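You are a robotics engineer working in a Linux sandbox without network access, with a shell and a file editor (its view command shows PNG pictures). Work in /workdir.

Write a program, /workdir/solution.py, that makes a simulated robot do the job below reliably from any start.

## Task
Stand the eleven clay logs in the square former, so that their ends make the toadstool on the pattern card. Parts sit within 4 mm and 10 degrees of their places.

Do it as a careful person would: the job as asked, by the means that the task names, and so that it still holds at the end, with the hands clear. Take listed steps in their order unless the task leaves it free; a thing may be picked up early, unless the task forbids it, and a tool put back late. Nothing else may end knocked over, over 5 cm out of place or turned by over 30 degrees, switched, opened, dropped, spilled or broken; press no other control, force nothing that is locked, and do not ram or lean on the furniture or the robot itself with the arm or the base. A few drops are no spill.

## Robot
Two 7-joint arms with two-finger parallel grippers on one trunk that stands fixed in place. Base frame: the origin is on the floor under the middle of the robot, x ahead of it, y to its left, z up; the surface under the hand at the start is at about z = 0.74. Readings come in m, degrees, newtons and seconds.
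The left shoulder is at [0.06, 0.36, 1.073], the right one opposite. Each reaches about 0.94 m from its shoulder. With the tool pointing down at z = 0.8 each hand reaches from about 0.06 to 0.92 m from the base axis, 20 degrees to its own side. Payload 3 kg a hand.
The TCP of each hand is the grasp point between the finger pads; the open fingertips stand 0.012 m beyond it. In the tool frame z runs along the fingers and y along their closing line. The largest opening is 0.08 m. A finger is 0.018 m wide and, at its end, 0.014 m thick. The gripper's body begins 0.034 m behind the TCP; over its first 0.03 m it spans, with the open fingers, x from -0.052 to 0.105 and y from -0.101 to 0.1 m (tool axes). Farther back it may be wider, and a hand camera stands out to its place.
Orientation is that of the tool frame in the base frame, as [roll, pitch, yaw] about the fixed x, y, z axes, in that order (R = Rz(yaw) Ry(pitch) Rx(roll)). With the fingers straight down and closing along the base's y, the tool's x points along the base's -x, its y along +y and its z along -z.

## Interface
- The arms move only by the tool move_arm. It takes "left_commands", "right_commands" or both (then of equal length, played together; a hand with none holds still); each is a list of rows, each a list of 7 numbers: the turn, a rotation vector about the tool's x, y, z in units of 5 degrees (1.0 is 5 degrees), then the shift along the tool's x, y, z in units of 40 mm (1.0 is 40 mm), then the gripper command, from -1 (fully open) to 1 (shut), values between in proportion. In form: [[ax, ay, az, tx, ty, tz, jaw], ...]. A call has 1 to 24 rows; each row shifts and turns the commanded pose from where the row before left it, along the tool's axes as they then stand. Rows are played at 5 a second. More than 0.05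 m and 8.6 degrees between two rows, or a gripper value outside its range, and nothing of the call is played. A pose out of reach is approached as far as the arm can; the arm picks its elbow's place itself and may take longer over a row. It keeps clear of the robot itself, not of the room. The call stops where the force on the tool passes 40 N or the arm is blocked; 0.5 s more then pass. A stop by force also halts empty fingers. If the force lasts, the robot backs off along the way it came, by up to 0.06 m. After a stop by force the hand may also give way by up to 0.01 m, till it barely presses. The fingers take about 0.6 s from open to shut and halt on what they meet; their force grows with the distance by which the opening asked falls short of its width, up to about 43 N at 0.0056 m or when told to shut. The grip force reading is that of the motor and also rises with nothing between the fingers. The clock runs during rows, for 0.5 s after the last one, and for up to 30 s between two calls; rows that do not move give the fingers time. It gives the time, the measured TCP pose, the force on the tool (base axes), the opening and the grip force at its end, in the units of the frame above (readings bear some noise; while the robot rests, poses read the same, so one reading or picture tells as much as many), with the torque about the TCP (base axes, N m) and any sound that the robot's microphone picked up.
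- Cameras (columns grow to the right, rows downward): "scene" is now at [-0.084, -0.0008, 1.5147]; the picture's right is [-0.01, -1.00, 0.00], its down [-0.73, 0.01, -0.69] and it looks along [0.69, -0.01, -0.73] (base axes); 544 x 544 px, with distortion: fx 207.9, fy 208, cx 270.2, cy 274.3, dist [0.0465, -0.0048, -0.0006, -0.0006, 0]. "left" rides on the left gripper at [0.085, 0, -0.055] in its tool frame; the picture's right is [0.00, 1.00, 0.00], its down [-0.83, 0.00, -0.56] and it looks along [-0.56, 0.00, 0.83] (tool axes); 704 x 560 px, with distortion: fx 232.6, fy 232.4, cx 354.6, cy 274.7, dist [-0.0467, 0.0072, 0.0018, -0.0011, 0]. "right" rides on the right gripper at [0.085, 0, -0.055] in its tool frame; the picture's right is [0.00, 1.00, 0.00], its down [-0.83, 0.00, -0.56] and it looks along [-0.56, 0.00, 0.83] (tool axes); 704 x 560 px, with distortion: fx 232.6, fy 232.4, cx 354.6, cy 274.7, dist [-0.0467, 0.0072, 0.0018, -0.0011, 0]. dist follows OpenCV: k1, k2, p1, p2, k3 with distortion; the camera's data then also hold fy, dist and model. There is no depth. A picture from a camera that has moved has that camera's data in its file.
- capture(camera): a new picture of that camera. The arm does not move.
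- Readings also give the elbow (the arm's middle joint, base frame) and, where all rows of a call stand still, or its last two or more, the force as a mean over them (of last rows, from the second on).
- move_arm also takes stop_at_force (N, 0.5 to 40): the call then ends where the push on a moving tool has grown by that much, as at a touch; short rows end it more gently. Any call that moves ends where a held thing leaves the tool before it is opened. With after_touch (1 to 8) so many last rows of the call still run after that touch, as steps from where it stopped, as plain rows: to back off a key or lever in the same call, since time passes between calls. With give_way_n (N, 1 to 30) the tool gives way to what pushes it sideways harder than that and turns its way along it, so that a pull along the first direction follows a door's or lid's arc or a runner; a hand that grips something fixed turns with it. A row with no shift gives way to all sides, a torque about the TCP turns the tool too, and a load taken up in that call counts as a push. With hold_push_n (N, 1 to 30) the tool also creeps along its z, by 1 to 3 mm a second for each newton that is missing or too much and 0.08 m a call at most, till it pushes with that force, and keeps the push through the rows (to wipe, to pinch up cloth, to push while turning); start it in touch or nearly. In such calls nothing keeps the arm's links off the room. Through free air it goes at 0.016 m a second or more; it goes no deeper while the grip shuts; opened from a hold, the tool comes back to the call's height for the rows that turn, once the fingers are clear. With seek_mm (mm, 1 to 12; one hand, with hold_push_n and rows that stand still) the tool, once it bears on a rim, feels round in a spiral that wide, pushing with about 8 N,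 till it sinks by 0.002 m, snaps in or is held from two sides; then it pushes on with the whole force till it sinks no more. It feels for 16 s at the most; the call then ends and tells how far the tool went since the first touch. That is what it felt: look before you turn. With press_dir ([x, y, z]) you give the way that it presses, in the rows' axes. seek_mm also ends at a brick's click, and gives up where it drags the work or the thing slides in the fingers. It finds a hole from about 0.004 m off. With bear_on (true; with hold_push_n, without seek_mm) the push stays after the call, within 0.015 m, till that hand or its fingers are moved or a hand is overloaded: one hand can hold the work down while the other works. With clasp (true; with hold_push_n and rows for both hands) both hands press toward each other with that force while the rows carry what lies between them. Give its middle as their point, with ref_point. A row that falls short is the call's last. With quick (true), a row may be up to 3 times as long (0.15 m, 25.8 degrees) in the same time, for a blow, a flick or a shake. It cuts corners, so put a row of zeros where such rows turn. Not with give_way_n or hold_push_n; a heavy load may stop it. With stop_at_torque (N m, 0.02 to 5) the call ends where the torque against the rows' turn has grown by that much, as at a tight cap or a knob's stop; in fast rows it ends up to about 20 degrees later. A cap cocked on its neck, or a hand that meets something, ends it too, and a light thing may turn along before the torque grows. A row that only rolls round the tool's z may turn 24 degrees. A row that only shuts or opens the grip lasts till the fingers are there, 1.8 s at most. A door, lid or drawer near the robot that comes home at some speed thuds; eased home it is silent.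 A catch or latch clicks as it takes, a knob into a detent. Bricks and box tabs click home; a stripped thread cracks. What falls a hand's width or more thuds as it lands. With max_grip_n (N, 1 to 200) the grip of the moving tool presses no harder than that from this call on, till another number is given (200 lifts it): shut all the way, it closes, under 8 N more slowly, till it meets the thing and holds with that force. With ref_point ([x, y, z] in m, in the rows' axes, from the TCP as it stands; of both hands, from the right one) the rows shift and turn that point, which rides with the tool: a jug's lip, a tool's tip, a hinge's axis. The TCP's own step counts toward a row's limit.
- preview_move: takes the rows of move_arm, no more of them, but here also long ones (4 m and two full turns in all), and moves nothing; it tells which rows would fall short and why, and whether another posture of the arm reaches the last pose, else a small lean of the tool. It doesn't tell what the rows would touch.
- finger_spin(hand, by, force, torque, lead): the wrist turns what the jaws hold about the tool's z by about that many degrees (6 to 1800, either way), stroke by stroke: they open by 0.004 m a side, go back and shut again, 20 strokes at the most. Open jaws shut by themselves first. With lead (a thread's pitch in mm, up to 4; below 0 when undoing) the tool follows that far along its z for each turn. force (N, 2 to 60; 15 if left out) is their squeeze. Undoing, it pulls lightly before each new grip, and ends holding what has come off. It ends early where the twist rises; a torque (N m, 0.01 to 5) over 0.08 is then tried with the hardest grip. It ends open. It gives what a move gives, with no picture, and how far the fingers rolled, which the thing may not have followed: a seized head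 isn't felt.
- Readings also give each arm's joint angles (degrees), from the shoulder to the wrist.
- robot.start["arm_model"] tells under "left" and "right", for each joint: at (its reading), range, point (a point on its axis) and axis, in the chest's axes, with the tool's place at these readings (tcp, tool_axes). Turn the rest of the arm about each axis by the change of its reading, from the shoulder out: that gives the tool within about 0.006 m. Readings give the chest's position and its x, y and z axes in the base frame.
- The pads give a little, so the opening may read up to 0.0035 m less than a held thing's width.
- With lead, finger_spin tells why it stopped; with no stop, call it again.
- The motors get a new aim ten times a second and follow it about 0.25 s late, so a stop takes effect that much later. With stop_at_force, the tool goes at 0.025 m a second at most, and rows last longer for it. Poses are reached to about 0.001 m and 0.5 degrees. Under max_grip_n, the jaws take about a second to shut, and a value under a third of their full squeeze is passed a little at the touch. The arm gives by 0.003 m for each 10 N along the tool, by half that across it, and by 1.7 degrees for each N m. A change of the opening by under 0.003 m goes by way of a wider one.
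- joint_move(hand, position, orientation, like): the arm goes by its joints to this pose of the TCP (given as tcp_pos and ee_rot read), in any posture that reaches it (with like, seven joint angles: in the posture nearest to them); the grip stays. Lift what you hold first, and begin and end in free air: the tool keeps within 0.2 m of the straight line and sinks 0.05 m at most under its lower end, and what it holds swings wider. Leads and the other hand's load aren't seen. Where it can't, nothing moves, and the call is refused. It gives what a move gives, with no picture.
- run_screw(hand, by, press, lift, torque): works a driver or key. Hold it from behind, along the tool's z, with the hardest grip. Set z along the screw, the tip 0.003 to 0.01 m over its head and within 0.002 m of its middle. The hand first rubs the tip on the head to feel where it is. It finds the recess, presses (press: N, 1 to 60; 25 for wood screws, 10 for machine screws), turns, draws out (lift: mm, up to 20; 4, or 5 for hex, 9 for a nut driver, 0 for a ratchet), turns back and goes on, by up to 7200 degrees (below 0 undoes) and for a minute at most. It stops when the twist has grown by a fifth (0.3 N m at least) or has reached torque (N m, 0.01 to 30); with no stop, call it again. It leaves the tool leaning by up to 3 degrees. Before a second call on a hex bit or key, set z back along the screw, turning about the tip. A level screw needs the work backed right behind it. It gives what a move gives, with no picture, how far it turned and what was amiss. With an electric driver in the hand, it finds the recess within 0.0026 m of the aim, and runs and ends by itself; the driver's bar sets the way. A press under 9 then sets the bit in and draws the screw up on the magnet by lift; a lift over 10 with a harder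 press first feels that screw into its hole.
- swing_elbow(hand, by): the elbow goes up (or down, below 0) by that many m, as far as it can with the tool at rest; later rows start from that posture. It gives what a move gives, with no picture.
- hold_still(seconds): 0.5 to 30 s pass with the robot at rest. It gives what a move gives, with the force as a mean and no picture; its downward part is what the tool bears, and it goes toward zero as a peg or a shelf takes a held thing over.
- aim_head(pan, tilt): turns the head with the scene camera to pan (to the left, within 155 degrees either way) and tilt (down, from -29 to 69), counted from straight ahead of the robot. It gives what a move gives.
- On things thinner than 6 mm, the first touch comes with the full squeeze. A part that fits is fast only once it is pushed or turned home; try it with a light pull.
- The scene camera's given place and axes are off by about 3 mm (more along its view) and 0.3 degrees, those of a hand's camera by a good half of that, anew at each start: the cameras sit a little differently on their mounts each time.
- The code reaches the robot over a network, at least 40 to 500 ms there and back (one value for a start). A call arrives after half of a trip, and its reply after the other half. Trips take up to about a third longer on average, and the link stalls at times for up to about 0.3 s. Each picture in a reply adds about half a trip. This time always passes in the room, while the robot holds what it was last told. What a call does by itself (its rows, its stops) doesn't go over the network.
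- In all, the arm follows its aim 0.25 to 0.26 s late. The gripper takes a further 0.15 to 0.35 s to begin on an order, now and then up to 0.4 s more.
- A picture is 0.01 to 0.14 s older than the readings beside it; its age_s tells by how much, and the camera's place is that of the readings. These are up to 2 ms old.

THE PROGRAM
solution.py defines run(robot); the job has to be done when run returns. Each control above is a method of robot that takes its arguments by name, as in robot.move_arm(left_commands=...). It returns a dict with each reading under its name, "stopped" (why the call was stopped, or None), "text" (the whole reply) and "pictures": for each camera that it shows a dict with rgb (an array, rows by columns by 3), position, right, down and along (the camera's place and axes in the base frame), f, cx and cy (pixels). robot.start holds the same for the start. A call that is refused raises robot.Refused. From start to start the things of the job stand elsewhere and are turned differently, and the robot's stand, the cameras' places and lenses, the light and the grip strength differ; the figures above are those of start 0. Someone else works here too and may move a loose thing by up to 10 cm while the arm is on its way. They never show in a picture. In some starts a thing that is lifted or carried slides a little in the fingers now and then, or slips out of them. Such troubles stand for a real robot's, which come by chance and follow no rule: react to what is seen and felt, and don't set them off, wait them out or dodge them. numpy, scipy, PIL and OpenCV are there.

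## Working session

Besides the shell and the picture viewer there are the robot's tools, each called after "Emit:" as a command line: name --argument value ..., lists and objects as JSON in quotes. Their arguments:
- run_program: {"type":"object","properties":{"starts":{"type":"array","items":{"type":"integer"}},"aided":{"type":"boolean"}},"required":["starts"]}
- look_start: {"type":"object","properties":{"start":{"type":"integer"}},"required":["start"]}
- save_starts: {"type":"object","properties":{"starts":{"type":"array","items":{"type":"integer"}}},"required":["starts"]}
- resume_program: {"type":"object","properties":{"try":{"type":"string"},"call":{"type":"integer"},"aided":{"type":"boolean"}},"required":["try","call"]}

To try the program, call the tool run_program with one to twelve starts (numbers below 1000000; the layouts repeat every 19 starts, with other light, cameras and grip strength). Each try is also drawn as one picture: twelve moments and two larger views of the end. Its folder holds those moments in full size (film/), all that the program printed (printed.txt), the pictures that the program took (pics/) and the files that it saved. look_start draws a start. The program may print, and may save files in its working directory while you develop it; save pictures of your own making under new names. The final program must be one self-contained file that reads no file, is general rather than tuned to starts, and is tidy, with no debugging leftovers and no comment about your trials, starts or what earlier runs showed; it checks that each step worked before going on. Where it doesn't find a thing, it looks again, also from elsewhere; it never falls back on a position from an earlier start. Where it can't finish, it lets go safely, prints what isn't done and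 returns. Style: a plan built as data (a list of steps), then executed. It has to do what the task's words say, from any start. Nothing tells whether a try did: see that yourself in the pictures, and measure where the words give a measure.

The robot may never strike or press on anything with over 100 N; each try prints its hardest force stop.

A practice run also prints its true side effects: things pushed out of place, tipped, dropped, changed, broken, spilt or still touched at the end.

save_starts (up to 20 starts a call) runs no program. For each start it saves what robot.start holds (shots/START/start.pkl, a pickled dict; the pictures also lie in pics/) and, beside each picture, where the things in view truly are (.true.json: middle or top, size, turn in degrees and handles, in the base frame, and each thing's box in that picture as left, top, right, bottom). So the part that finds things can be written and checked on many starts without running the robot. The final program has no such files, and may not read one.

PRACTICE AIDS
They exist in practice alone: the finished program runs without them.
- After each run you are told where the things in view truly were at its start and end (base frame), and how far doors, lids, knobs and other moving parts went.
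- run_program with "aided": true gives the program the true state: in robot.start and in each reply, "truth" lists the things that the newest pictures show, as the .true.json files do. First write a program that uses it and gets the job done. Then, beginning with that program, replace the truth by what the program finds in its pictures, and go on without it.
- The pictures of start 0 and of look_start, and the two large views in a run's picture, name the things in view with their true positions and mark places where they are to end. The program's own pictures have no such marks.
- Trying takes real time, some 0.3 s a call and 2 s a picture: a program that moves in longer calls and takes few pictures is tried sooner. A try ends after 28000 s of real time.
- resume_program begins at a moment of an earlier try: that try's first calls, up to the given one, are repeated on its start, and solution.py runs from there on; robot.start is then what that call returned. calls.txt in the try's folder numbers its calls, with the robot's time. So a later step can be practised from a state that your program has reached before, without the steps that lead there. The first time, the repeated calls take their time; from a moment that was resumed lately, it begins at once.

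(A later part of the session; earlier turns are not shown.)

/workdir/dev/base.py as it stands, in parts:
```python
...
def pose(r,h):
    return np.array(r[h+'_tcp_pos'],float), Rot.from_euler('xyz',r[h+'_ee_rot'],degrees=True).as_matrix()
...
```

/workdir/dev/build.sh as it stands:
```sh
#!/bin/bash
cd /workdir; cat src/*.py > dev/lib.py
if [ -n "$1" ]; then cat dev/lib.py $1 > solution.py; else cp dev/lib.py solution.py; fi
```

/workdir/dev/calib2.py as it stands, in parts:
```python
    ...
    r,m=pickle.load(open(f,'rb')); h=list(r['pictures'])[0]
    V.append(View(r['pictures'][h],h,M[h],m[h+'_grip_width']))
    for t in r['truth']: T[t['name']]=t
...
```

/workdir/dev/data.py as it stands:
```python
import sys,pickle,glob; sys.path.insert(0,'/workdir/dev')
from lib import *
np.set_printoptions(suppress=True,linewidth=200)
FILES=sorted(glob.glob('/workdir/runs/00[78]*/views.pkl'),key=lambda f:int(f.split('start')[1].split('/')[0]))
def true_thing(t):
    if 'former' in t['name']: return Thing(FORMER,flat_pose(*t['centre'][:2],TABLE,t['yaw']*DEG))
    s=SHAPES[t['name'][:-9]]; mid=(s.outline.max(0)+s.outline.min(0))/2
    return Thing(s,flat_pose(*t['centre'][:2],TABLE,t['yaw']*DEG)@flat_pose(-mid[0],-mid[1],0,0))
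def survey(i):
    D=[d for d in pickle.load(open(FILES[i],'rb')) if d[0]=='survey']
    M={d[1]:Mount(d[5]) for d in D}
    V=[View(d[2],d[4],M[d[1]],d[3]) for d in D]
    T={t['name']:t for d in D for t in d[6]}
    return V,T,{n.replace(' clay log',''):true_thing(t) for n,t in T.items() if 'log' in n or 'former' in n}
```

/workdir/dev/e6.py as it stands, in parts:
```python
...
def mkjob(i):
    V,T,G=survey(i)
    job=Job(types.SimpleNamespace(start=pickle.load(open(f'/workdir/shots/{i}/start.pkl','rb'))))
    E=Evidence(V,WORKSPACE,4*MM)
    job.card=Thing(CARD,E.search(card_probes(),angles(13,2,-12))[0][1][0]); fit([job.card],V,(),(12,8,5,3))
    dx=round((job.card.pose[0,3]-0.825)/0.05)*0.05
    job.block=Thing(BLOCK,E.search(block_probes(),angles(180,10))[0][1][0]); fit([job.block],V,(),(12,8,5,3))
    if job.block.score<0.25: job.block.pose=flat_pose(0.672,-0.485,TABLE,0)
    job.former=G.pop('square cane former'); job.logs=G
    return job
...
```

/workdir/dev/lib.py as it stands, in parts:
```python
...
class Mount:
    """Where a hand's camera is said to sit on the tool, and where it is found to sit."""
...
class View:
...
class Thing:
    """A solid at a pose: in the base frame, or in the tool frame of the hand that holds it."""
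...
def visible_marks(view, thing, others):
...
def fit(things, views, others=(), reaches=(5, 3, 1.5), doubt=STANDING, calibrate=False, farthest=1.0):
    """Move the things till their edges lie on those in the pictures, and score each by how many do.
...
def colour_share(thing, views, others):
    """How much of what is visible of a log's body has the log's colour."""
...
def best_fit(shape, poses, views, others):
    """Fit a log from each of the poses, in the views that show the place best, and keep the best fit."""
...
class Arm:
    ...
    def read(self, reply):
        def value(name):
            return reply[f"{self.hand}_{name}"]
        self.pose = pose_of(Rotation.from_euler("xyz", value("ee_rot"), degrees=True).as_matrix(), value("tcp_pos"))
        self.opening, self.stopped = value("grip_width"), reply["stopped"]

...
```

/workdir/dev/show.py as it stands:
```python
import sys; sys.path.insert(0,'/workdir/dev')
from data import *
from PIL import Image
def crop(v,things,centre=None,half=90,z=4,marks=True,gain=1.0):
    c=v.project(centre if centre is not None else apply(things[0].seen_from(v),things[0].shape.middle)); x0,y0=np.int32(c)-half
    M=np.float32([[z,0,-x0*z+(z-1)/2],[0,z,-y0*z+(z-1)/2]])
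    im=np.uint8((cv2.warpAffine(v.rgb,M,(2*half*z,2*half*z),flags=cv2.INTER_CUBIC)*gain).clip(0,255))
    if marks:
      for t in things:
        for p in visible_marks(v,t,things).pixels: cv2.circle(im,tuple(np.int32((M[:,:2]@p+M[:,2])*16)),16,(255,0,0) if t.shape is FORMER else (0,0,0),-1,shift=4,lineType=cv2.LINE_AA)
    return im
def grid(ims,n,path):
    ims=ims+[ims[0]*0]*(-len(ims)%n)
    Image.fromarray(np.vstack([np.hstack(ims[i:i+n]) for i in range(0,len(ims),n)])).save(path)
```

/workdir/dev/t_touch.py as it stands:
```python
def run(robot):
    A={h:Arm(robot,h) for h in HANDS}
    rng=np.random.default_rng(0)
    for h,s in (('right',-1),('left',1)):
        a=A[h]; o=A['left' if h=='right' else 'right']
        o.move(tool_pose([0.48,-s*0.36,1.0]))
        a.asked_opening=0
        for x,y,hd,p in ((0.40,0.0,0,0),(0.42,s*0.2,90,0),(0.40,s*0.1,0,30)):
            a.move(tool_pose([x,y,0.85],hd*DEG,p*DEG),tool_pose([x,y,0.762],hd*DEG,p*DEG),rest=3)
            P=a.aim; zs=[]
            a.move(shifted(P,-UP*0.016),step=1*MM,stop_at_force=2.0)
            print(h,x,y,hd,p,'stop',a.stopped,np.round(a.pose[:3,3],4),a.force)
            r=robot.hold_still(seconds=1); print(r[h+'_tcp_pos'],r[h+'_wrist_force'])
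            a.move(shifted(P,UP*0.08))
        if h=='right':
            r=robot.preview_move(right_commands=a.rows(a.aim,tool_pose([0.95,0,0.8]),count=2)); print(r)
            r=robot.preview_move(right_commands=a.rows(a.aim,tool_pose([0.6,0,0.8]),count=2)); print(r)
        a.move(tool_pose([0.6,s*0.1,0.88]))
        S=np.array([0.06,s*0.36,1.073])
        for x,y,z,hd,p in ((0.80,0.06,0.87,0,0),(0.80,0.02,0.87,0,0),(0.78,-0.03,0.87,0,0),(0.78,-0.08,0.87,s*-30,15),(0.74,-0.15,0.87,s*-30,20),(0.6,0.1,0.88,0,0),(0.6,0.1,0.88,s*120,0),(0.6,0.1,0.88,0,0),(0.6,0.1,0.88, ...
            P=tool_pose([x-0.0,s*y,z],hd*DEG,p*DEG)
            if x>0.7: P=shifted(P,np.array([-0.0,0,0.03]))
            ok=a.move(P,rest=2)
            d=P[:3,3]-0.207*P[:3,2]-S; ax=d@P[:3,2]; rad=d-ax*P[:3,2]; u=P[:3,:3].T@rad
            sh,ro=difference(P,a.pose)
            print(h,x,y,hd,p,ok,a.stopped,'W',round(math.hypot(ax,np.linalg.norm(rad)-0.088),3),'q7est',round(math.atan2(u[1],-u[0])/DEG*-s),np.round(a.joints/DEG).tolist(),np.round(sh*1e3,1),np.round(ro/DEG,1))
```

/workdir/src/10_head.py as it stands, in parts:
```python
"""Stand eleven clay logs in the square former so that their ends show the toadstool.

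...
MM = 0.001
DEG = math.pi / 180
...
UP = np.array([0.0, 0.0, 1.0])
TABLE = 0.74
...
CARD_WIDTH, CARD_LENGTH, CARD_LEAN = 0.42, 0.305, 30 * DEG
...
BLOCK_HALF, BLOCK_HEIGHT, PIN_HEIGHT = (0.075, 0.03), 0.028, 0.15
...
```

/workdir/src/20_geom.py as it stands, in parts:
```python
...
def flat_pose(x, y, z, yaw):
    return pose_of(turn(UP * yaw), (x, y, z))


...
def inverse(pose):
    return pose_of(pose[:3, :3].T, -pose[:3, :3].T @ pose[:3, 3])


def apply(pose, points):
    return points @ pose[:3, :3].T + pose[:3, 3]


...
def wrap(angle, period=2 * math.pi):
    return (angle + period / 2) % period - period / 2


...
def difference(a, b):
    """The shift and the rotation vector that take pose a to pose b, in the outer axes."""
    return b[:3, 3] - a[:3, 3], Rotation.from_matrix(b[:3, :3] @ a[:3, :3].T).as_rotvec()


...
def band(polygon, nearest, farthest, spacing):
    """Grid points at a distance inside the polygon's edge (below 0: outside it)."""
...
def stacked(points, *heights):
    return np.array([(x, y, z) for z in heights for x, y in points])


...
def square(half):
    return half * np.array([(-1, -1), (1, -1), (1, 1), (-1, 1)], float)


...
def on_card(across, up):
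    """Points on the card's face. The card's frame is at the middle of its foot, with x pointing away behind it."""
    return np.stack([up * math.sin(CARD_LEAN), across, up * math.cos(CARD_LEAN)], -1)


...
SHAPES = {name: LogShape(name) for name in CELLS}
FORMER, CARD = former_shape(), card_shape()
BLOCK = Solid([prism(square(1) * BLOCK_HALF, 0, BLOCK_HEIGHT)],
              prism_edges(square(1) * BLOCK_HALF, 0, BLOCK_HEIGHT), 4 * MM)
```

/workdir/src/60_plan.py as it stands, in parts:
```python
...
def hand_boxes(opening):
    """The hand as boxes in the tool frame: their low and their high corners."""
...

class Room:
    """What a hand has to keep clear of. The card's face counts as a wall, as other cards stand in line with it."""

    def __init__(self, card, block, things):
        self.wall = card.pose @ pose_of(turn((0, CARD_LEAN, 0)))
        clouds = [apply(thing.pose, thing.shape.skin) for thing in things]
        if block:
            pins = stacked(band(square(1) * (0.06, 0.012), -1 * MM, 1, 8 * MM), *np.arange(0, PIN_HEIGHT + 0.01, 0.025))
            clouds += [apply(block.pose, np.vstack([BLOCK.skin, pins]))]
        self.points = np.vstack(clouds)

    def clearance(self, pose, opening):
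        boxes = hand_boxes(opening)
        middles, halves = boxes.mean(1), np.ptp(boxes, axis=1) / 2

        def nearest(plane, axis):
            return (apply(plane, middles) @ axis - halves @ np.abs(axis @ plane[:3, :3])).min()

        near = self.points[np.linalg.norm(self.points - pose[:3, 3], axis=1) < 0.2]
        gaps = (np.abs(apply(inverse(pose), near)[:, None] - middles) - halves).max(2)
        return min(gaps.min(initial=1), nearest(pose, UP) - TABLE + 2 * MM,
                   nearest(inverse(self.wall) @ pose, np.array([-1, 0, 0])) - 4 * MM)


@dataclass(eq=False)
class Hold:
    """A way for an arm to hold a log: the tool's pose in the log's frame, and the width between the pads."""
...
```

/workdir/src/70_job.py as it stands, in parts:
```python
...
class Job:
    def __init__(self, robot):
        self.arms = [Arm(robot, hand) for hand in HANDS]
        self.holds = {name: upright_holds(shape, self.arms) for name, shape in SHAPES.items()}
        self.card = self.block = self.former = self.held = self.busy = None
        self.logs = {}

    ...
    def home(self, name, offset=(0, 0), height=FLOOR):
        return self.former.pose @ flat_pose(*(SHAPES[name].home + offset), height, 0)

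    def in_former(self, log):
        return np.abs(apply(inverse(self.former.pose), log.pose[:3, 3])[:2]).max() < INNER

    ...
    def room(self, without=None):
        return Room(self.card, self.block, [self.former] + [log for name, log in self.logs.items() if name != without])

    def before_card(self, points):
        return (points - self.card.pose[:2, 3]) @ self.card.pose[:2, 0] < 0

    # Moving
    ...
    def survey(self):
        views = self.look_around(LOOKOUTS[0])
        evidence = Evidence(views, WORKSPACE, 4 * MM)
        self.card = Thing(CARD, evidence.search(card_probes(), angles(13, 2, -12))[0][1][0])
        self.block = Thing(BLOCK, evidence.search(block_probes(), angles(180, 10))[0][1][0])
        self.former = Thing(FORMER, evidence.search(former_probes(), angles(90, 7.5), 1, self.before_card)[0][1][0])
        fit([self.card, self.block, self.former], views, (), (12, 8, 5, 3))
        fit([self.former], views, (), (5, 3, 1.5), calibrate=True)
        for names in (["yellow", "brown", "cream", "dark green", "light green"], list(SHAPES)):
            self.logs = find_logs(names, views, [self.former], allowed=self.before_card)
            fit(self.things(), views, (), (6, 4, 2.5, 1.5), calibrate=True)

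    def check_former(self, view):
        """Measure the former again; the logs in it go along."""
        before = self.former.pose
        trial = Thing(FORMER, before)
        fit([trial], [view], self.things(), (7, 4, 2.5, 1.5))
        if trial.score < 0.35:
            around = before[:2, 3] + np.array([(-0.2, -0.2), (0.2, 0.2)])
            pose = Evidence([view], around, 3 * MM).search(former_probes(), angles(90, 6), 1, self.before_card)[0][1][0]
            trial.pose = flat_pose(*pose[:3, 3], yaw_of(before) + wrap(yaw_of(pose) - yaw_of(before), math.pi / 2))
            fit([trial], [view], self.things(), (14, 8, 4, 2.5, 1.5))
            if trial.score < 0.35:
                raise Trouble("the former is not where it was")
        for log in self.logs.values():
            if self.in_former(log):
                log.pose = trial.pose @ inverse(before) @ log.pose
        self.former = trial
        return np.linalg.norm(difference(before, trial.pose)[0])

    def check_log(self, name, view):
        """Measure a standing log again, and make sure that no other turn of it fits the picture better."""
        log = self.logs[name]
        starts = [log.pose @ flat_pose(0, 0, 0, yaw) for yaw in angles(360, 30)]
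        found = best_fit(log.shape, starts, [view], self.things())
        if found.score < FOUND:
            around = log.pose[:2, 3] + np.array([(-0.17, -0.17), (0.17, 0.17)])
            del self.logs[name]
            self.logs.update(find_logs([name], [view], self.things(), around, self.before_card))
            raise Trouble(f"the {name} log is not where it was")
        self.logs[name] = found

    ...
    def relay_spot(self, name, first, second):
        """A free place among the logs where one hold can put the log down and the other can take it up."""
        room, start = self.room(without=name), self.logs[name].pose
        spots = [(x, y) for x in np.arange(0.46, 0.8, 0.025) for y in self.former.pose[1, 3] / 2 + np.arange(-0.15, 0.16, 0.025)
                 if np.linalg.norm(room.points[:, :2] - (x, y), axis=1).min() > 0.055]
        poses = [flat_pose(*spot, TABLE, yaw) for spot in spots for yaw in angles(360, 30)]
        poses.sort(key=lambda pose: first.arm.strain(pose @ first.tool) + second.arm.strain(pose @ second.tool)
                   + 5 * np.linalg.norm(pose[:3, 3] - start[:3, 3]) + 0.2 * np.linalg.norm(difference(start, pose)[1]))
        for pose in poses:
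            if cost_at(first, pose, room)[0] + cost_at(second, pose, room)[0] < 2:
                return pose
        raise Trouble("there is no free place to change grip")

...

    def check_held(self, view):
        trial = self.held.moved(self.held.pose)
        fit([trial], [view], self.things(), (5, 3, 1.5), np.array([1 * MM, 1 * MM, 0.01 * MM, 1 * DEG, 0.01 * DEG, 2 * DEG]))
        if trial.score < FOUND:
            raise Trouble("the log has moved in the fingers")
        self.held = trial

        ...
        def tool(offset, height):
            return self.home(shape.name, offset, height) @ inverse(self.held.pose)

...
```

```bash
cd /workdir; python3 - <<'E'
p='src/60_plan.py'; s=open(p).read()
a=s.index('class Room:'); b=s.index('@dataclass(eq=False)\nclass Hold')
s=s[:a]+'''def furniture(card, block):
    """Points on the tall things: the card with its stand, the pin block with its pins, and the card behind that."""
    across, up = np.meshgrid(np.linspace(-0.5, 0.5, 36) * CARD_WIDTH, np.linspace(0, CARD_LENGTH, 26))
    face = on_card(across.ravel(), up.ravel())
    sides = face[np.abs(face[:, 1]) > CARD_WIDTH / 2 - 1 * MM]
    stand = np.vstack([face] + [sides + (back, 0, 0) for back in np.arange(0.015, 0.19, 0.015)])
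    clouds = [apply(card.pose, stand)]
    if block:
        pins = stacked(band(square(1) * (0.056, 0.008), -1 * MM, 1, 8 * MM), *np.linspace(0, PIN_HEIGHT, 11))
        aside = np.sign(block.pose[1, 3] - card.pose[1, 3]) * (CARD_WIDTH / 2 - 0.07)
        clouds += [apply(block.pose, np.vstack([BLOCK.skin, pins])), face + (card.pose[0, 3], block.pose[1, 3] + aside, TABLE)]
    return np.vstack(clouds)


class Room:
    """What a hand has to keep clear of, as points, each with a berth of its own."""

    def __init__(self, fixed, things):
        self.points = np.vstack([fixed] + [apply(thing.pose, thing.shape.skin) for thing in things])
        self.berths = np.where(np.arange(len(self.points)) < len(fixed), 5 * MM, 0)

    def clearance(self, pose, opening):
        boxes = hand_boxes(opening)
        middles, halves = boxes.mean(1), np.ptp(boxes, axis=1) / 2
        near = np.linalg.norm(self.points - apply(pose, -0.1 * UP), axis=1) < 0.22
        gaps = (np.abs(apply(inverse(pose), self.points[near])[:, None] - middles) - halves).max(2).min(1)
        lowest = (apply(pose, middles)[:, 2] - halves @ np.abs(pose[2, :3])).min()
        return min((gaps - self.berths[near]).min(initial=1), lowest - TABLE + 3 * MM)


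'''+s[b:]
open(p,'w').write(s)
p='src/70_job.py'; s=open(p).read()
s=s.replace("Room(self.card, self.block, ","Room(self.furniture, ")
s=s.replace("self.card = self.block = self.former","self.card = self.furniture = self.former")
s=s.replace("self.block = Thing(BLOCK","block = Thing(BLOCK").replace("fit([self.card, self.block, self.former], views, (), (12, 8, 5, 3))\n","fit([self.card, block, self.former], views, (), (12, 8, 5, 3))\n        self.furniture = furniture(self.card, block)\n")
s=s.replace('''        return (points - self.card.pose[:2, 3]) @ self.card.pose[:2, 0] < 0
''','''        behind, aside = np.moveaxis((points - self.card.pose[:2, 3]) @ self.card.pose[:2, :2], -1, 0)
        return behind < np.where(np.abs(aside) < CARD_WIDTH / 2, 0, 0.1)
''')
s=s.replace("np.arange(0.46, 0.8, 0.025)","np.arange(0.46, 0.73, 0.025)")
open(p,'w').write(s)
p='dev/e6.py'; s=open(p).read()
s=s.replace("    job.former=G","    job.furniture=furniture(job.card,job.block)\n    job.former=G")
open(p,'w').write(s)
E
dev/build.sh; export OMP_NUM_THREADS=1; python3 dev/e6.py 0 > /tmp/a & python3 dev/e6.py 1 > /tmp/b; wait; cat /tmp/a /tmp/b | sort -n
cat > dev/t_log.py <<'E'

# ------------- development logging
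import pickle, time, traceback, sys
LOG=[]; STATE={}
def _true(t):
    if 'former' in t['name']: return flat_pose(*t['centre'][:2],TABLE,t['yaw']*DEG)
    s=SHAPES[t['name'][:-9]]; mid=(s.outline.max(0)+s.outline.min(0))/2
    return flat_pose(*t['centre'][:2],t['centre'][2]-0.02,t['yaw']*DEG)@flat_pose(-mid[0],-mid[1],0,0)
def _d(a,b,per=360):
    s,r=difference(a,b); s=s@a[:3,:3]; r=r@a[:3,:3]; r[2]=wrap(r[2],per*DEG)
    return '(%.1f %.1f %.1f|%.1f %.1f %.1f)'%(*(s*1e3),*(r/DEG))
class Spy:
    def __init__(s,robot): s.r=robot; s.start=robot.start; s.Refused=robot.Refused; s.n=0; s.truth={}
    def move_arm(s,**k):
        s.n+=1; r=s.r.move_arm(**k); h='left' if 'left_commands' in k else 'right'
        LOG.append(('move',s.n,h,r[h+'_tcp_pos'],r[h+'_ee_rot'],r[h+'_grip_width'],r[h+'_wrist_force'],r[h+'_torque'],r['stopped'],r['time']))
        if r['stopped'] or 'sound' in r['text'] or 'thud' in r['text']: print('   #%d'%s.n,'STOP',r['stopped'],r[h+'_tcp_pos'],r[h+'_wrist_force'],[l for l in r['text'].split('\n') if 'sound' in l or 'thud' in l])
        return r
    def capture(s,**k):
        s.n+=1; r=s.r.capture(**k); s.truth={t['name'].replace(' clay log',''):t for t in r.get('truth',[])}; return r
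    def __getattr__(s,k):
        def f(**kw): s.n+=1; return getattr(s.r,k)(**kw)
        return f
def _wrap(cls,name,after=None,before=None):
    f=getattr(cls,name)
    def g(self,*a,**k):
        if before: before(self,*a,**k)
        r=f(self,*a,**k)
        if after: after(self,r,*a,**k)
        return r
    setattr(cls,name,g)
def _cmp(name,pose,per=360):
    t=STATE['spy'].truth.get(name)
    return _d(_true(t),pose,per)+(' tilt%d'%t['tilt'] if t['tilt'] else '') if t else ''
def _look(arm,view):
    job=STATE['job']; spy=STATE['spy']
    LOG.append(('look',spy.n,arm.hand,arm.pose,arm.opening,arm.mount.pose,arm.mount.stated,spy.truth,job.former and job.former.pose,job.held and (job.held.shape.name,job.held.pose),{n:l.pose for n,l in job.logs.items()},sys._getframe(2).f_code.co_name))
_wrap(Arm,'look',_look)
_wrap(Job,'__init__',lambda job,r,*a: STATE.update(job=job))
_wrap(Job,'survey',lambda job,r,*a,**k: print('#%d survey'%STATE['spy'].n,[np.round(a.mount.pose[:3,3]*1e3,1).tolist() for a in job.arms],job.former and round(job.former.score,2),{n:round(l.score,2) for n,l in job.logs.items() if l.score<0.7},len(job.logs)))
_wrap(Job,'pick',before=lambda job,name,hold: print('#%d pick'%STATE['spy'].n,name,hold.arm.hand,'firm' if hold.firm else 'rough','pitch %.0f'%math.degrees(math.asin(hold.tool[2,0])),'w %.1f'%(hold.width*1e3)),after=lambda job,r,name,hold: print('   width %.1f'%(hold.arm.opening*1e3),_d(inverse(hold.tool),job.held.pose)))
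_wrap(Job,'check_log',lambda job,r,name,view: print('   #%d log %.2f'%(STATE['spy'].n,job.logs[name].score),_cmp(name,job.logs[name].pose)))
def _held0(job,view,*a): STATE['h0']=job.held.pose
_wrap(Job,'check_held',lambda job,r,view,*a: print('   #%d held %.2f'%(STATE['spy'].n,job.held.score),'change',_d(STATE['h0'],job.held.pose),'err',_cmp(job.held.shape.name,view.tool@job.held.pose),'at',_d(job.home(job.held.shape.name),view.tool@job.held.pose)),_held0)
_wrap(Job,'check_former',lambda job,r,view: print('      former %.2f moved %.1f'%(job.former.score,r*1e3),_cmp('square cane former',job.former.pose,90)))
def _after_set(job,r,arm):
    print('   #%d in:'%STATE['spy'].n,*['%s %.2f%s'%(n[:7],l.score,_d(job.home(n),l.pose)) for n,l in list(job.logs.items())[-1:]])
    T=STATE['spy'].truth
    print('      true:',*['%s %s%s'%(n[:7],_d(job.home(n),_true(T[n])).replace('.0','').replace(' 0 0','').replace('|0 0',''),'T%d'%T[n]['tilt'] if T[n]['tilt'] else '') for n,l in job.logs.items() if job.in_former(l) and n in T])
_wrap(Job,'set_in',_after_set)
_run=run
def run(robot):
    spy=STATE['spy']=Spy(robot)
    try: _run(spy)
    except Exception: traceback.print_exc(file=sys.stdout)
    finally: pickle.dump(LOG,open('log.pkl','wb'))
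E
dev/build.sh dev/t_log.py
```

```text
0 70 0:l 0:l 0:r 0:r 0:r 0:l 0:l 0:r 0:r 0:l 2:l-7 7
1 62 1:r 1:l 1:l 0:r 3:r 2:l 2:r 1:r 0:r 0:r 0:r 7
2 -17 0:l 0:l 0:l 0:l 0:r 2:r 0:r 0:r 0:r 2:l-7 0:r 7
3 -68 0:l 0:r 0:r 0:l 0:r 0:l 0:r 0:l 0:l 14:l~-7>r[0.71 0.  ] 0:r 7
4 -2 0:r 1:r 2:r 2:r-7 0:r 0:r 1:r-7 1:r 1:l 2:l-7 0:r 7
5 270 0:l 0:l 14:l~-7>l[0.59 0.17] 0:l 0:l 0:l 6:r30 0:l 2:l-14 1:l 0:l 6
6 159 0:r 5:l30 0:r 3:r-14 0:r 0:l 8:r30 0:r 0:r 0:l 0:r 6
7 200 0:l 0:l 1:l-7 1:l 0:l 1:l-7 3:r-14 2:l-14 1:l 0:l 0:l 5
8 -31 0:l 0:l 0:l 0:l 3:r-14 0:l 2:l7 1:l 0:l 3:l7 0:l 6
9 -24 0:l 0:l 3:l 0:l 1:l 11:r-7>l[ 0.69 -0.  ] 2:r-7 2:l 0:l 2:l-14 2:r14 7
10 11 0:r 0:l 0:r 2:l-7 0:l 3:r14 2:r 0:r 0:l 0:l 0:r 8
11 23 0:l 0:l 0:l 0:l 0:l 3:l-14 0:l 0:l 15:r~-14>r[ 0.64 -0.13] 0:l 0:r 7
12 13 0:r 0:r 0:r 1:r 0:r 0:r 0:r 0:r 0:r 0:r 0:r 8
13 -26 0:r 1:r 0:r 1:r 0:r 1:l 0:r 0:r 1:l 2:l-14 0:r 7
14 35 1:l 1:l 0:r 0:r 1:r-7 0:r 1:r 0:r 2:l 0:r 1:r-7 6
15 -20 6:l22 3:r-14 2:r-7 1:l 4:r-7 0:l 10:r38 0:l 0:l 1:l-7 1:r-7 4
16 247 4:l-14 0:r 3:l14 0:r 0:r 0:r 0:r 17:r~22>r[0.71 0.02] 1:r 0:r 3:r22 5
17 11 0:l 1:l-7 0:r 0:l 0:r 0:l 0:r 1:r 1:l 0:l 0:l 6
18 5 9:l>r[0.49 0.02] 0:r 11:l-14>r[ 0.56 -0.01] 0:r 0:r 7:r30 0:r 3:r14 0:r 0:r 0:r 8
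```

Emit:
run_program --starts '[12]' --aided true

```text
start 12: the program ran to its end; ended at 69 s after 20 calls; force stops 0; side effects: none; picture: runs/010_start12/film.png
truly, at the start (base frame, m): square cane former middle [0.626, -0.081, 0.756], turned 13.0 degrees; dark green clay log middle [0.647, -0.354, 0.76], turned 108.0 degrees; light green clay log middle [0.664, 0.029, 0.76], turned 21.0 degrees; small blue clay log middle [0.483, 0.051, 0.76], turned -127.0 degrees; cream clay log middle [0.745, -0.044, 0.76], turned -153.0 degrees; large blue clay log middle [0.729, -0.193, 0.76], turned -104.0 degrees; brown clay log middle [0.715, 0.034, 0.76], turned -69.0 degrees; small red clay log middle [0.558, -0.18, 0.76], turned 76.0 degrees; large red clay log middle [0.477, -0.104, 0.76], turned -68.0 degrees; medium red clay log middle [0.628, -0.274, 0.76], turned -98.0 degrees; yellow clay log middle [0.592, 0.024, 0.76], turned -167.0 degrees; curved blue clay log middle [0.51, -0.181, 0.76], turned 35.0 degrees; picket fence middle [0.652, 0.257, 0.755], turned -84.0 degrees; blue garden seat middle [0.599, 0.26, 0.755], turned -102.0 degrees; picket fence middle [0.699, 0.257, 0.755], turned -95.0 degrees; baking pin middle [0.622, -0.485, 0.818], turned -90.0 degrees
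truly, at the end (base frame, m): square cane former middle [0.626, -0.081, 0.756], turned 13.0 degrees; dark green clay log middle [0.647, -0.354, 0.76], turned 108.0 degrees; light green clay log middle [0.664, 0.029, 0.76], turned 21.0 degrees; small blue clay log middle [0.483, 0.051, 0.76], turned -127.0 degrees; cream clay log middle [0.745, -0.044, 0.76], turned -153.0 degrees; large blue clay log middle [0.729, -0.193, 0.76], turned -104.0 degrees; brown clay log middle [0.715, 0.034, 0.76], turned -69.0 degrees; small red clay log middle [0.558, -0.18, 0.76], turned 76.0 degrees; large red clay log middle [0.477, -0.104, 0.76], turned -68.0 degrees; medium red clay log middle [0.628, -0.274, 0.76], turned -98.0 degrees; yellow clay log middle [0.592, 0.024, 0.76], turned -167.0 degrees; curved blue clay log middle [0.51, -0.181, 0.76], turned 35.0 degrees; picket fence middle [0.699, 0.257, 0.755], turned -95.0 degrees; picket fence middle [0.652, 0.257, 0.755], turned -84.0 degrees; blue garden seat middle [0.599, 0.26, 0.755], turned -102.0 degrees; tiny orange toadstool middle [0.432, 0.397, 0.758], turned -90.0 degrees
#18 survey [[83.2, 1.0, -54.0], [84.3, 3.0, -57.0]] 0.61 {} 11
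#18 pick brown right firm pitch 0 w 11.0
TROUBLE the brown log is not where it was
```

```bash
cd /workdir; cat > dev/replay.py <<'E'
import sys,json,os; sys.path.insert(0,'/workdir/dev')
from show import *
def load(run):
    d=glob.glob(f'/workdir/runs/{run}')[0]; L=pickle.load(open(d+'/log.pkl','rb')); return d,L
def look(run,n):
    d,L=load(run); e=[e for e in L if e[0]=='look' and e[1]==n][0]
    return mk(d,e)
def mk(d,e):
    _,n,hand,pose,opening,mount,stated,truth,former,held,logs,tag=e
    f=f'{d}/pics/{n:03d}_{hand}'; pic=json.load(open(f+'.json')); pic['rgb']=np.array(Image.open(f+'.png').convert('RGB'))
    m=Mount(stated); m.pose=mount
    v=View(pic,pose,m,opening); v.truth=truth; v.tag=tag; v.n=n
    v.former=None if former is None else Thing(FORMER,former); v.held=held and Thing(SHAPES[held[0]],held[1],True); v.logs={n:Thing(SHAPES[n],p) for n,p in logs.items()}
    v.things=[t for t in (v.former,v.held,*v.logs.values()) if t]
    return v
def full(v,things=(),z=2,gain=1.2):
    im=np.uint8((cv2.resize(v.rgb,None,fx=z,fy=z,interpolation=cv2.INTER_CUBIC)*gain).clip(0,255))
    for t in things:
        for p in visible_marks(v,t,things).pixels: cv2.circle(im,tuple(np.int32(((p+.5)*z-.5)*16)),12,(255,0,255),-1,shift=4,lineType=cv2.LINE_AA)
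    return im[:int(470*z)]
E
ls runs/010_start12/pics | tail -4; python3 - <<'E'
import sys; sys.path.insert(0,'dev')
from replay import *
v=look('010*',20); grid([full(v,v.things)],1,'v/a.png')
log=v.logs['brown']; t=best_fit(log.shape,[log.pose],[v],v.things); print(t.score,colour_share(t,[v],v.things)); fit([t],[v],v.things); print(t.score)
E
```

```text
023_right.json
023_right.png
026_right.json
026_right.png
0.0 0.0
0.20006840049332794
```

View /workdir/v/a.png

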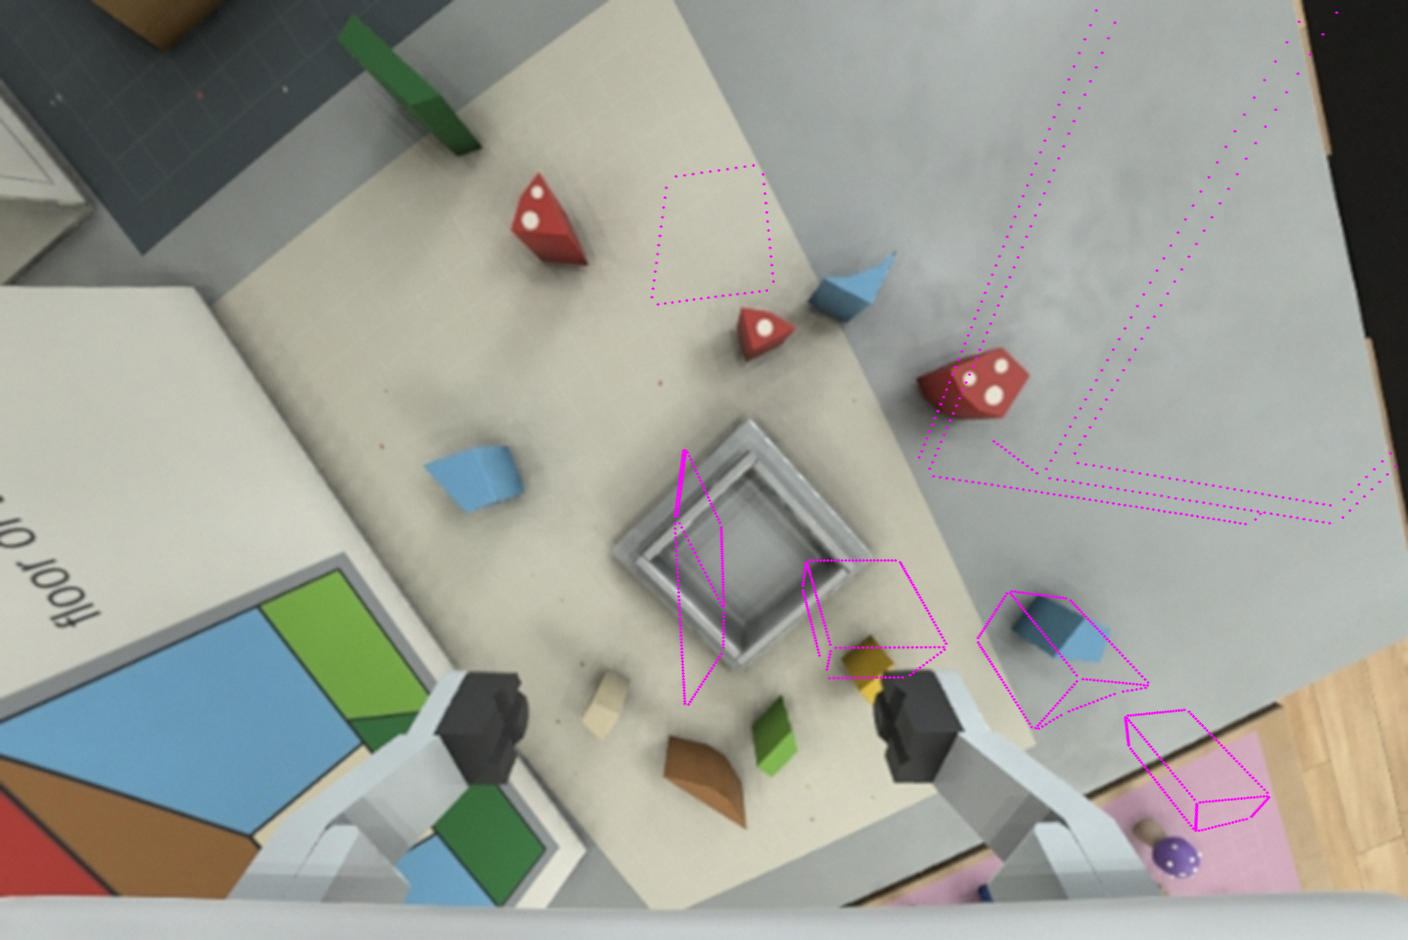

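```bash
cd /workdir; ls runs/010_start12/pics | grep png | tr '\n' ' '; cat runs/010_start12/calls.txt | tr '\n' ';'; python3 - <<'E'
p='dev/replay.py'; s=open(p).read()
s=s.replace("    f=f'{d}/pics/{n:03d}_{hand}';","    files=[f[:-4] for f in sorted(glob.glob(d+'/pics/*.png')) if '/000_' not in f and 'scene' not in f]; f=files[[q[1] for q in load(d.split('/')[-1])[1] if q[0]=='look'].index(n)];")
s=s.replace("def load(run):","import functools\n@functools.cache\ndef load(run):")
open(p,'w').write(s)
E
python3 - <<'E'
import sys; sys.path.insert(0,'dev')
from replay import *
v=look('010*',20); grid([full(v,v.things)],1,'v/a.png')
log=v.logs['brown']; t=best_fit(log.shape,[log.pose],[v],v.things); print(t.score,colour_share(t,[v],v.things)); fit([t],[v],v.things); print(t.score)
E
```

```text
000_left.png 000_right.png 000_scene.png 003_left.png 006_left.png 009_left.png 011_left.png 015_right.png 018_right.png 020_right.png 023_right.png 026_right.png 1 2.5 s move_arm;2 4.9 s move_arm;3 5.3 s capture;4 8.1 s move_arm;5 8.4 s capture;6 12.6 s move_arm;7 12.9 s capture;8 16.1 s move_arm;9 16.5 s capture;10 20.3 s move_arm;11 22.6 s move_arm;12 22.9 s capture;13 25.7 s move_arm;14 26.0 s capture;15 30.1 s move_arm;16 30.4 s capture;17 33.7 s move_arm;18 34.0 s capture;19 68.6 s move_arm;20 68.9 s capture;0.3323558799715631 0.23584466377831798
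0.8473664956329982
```

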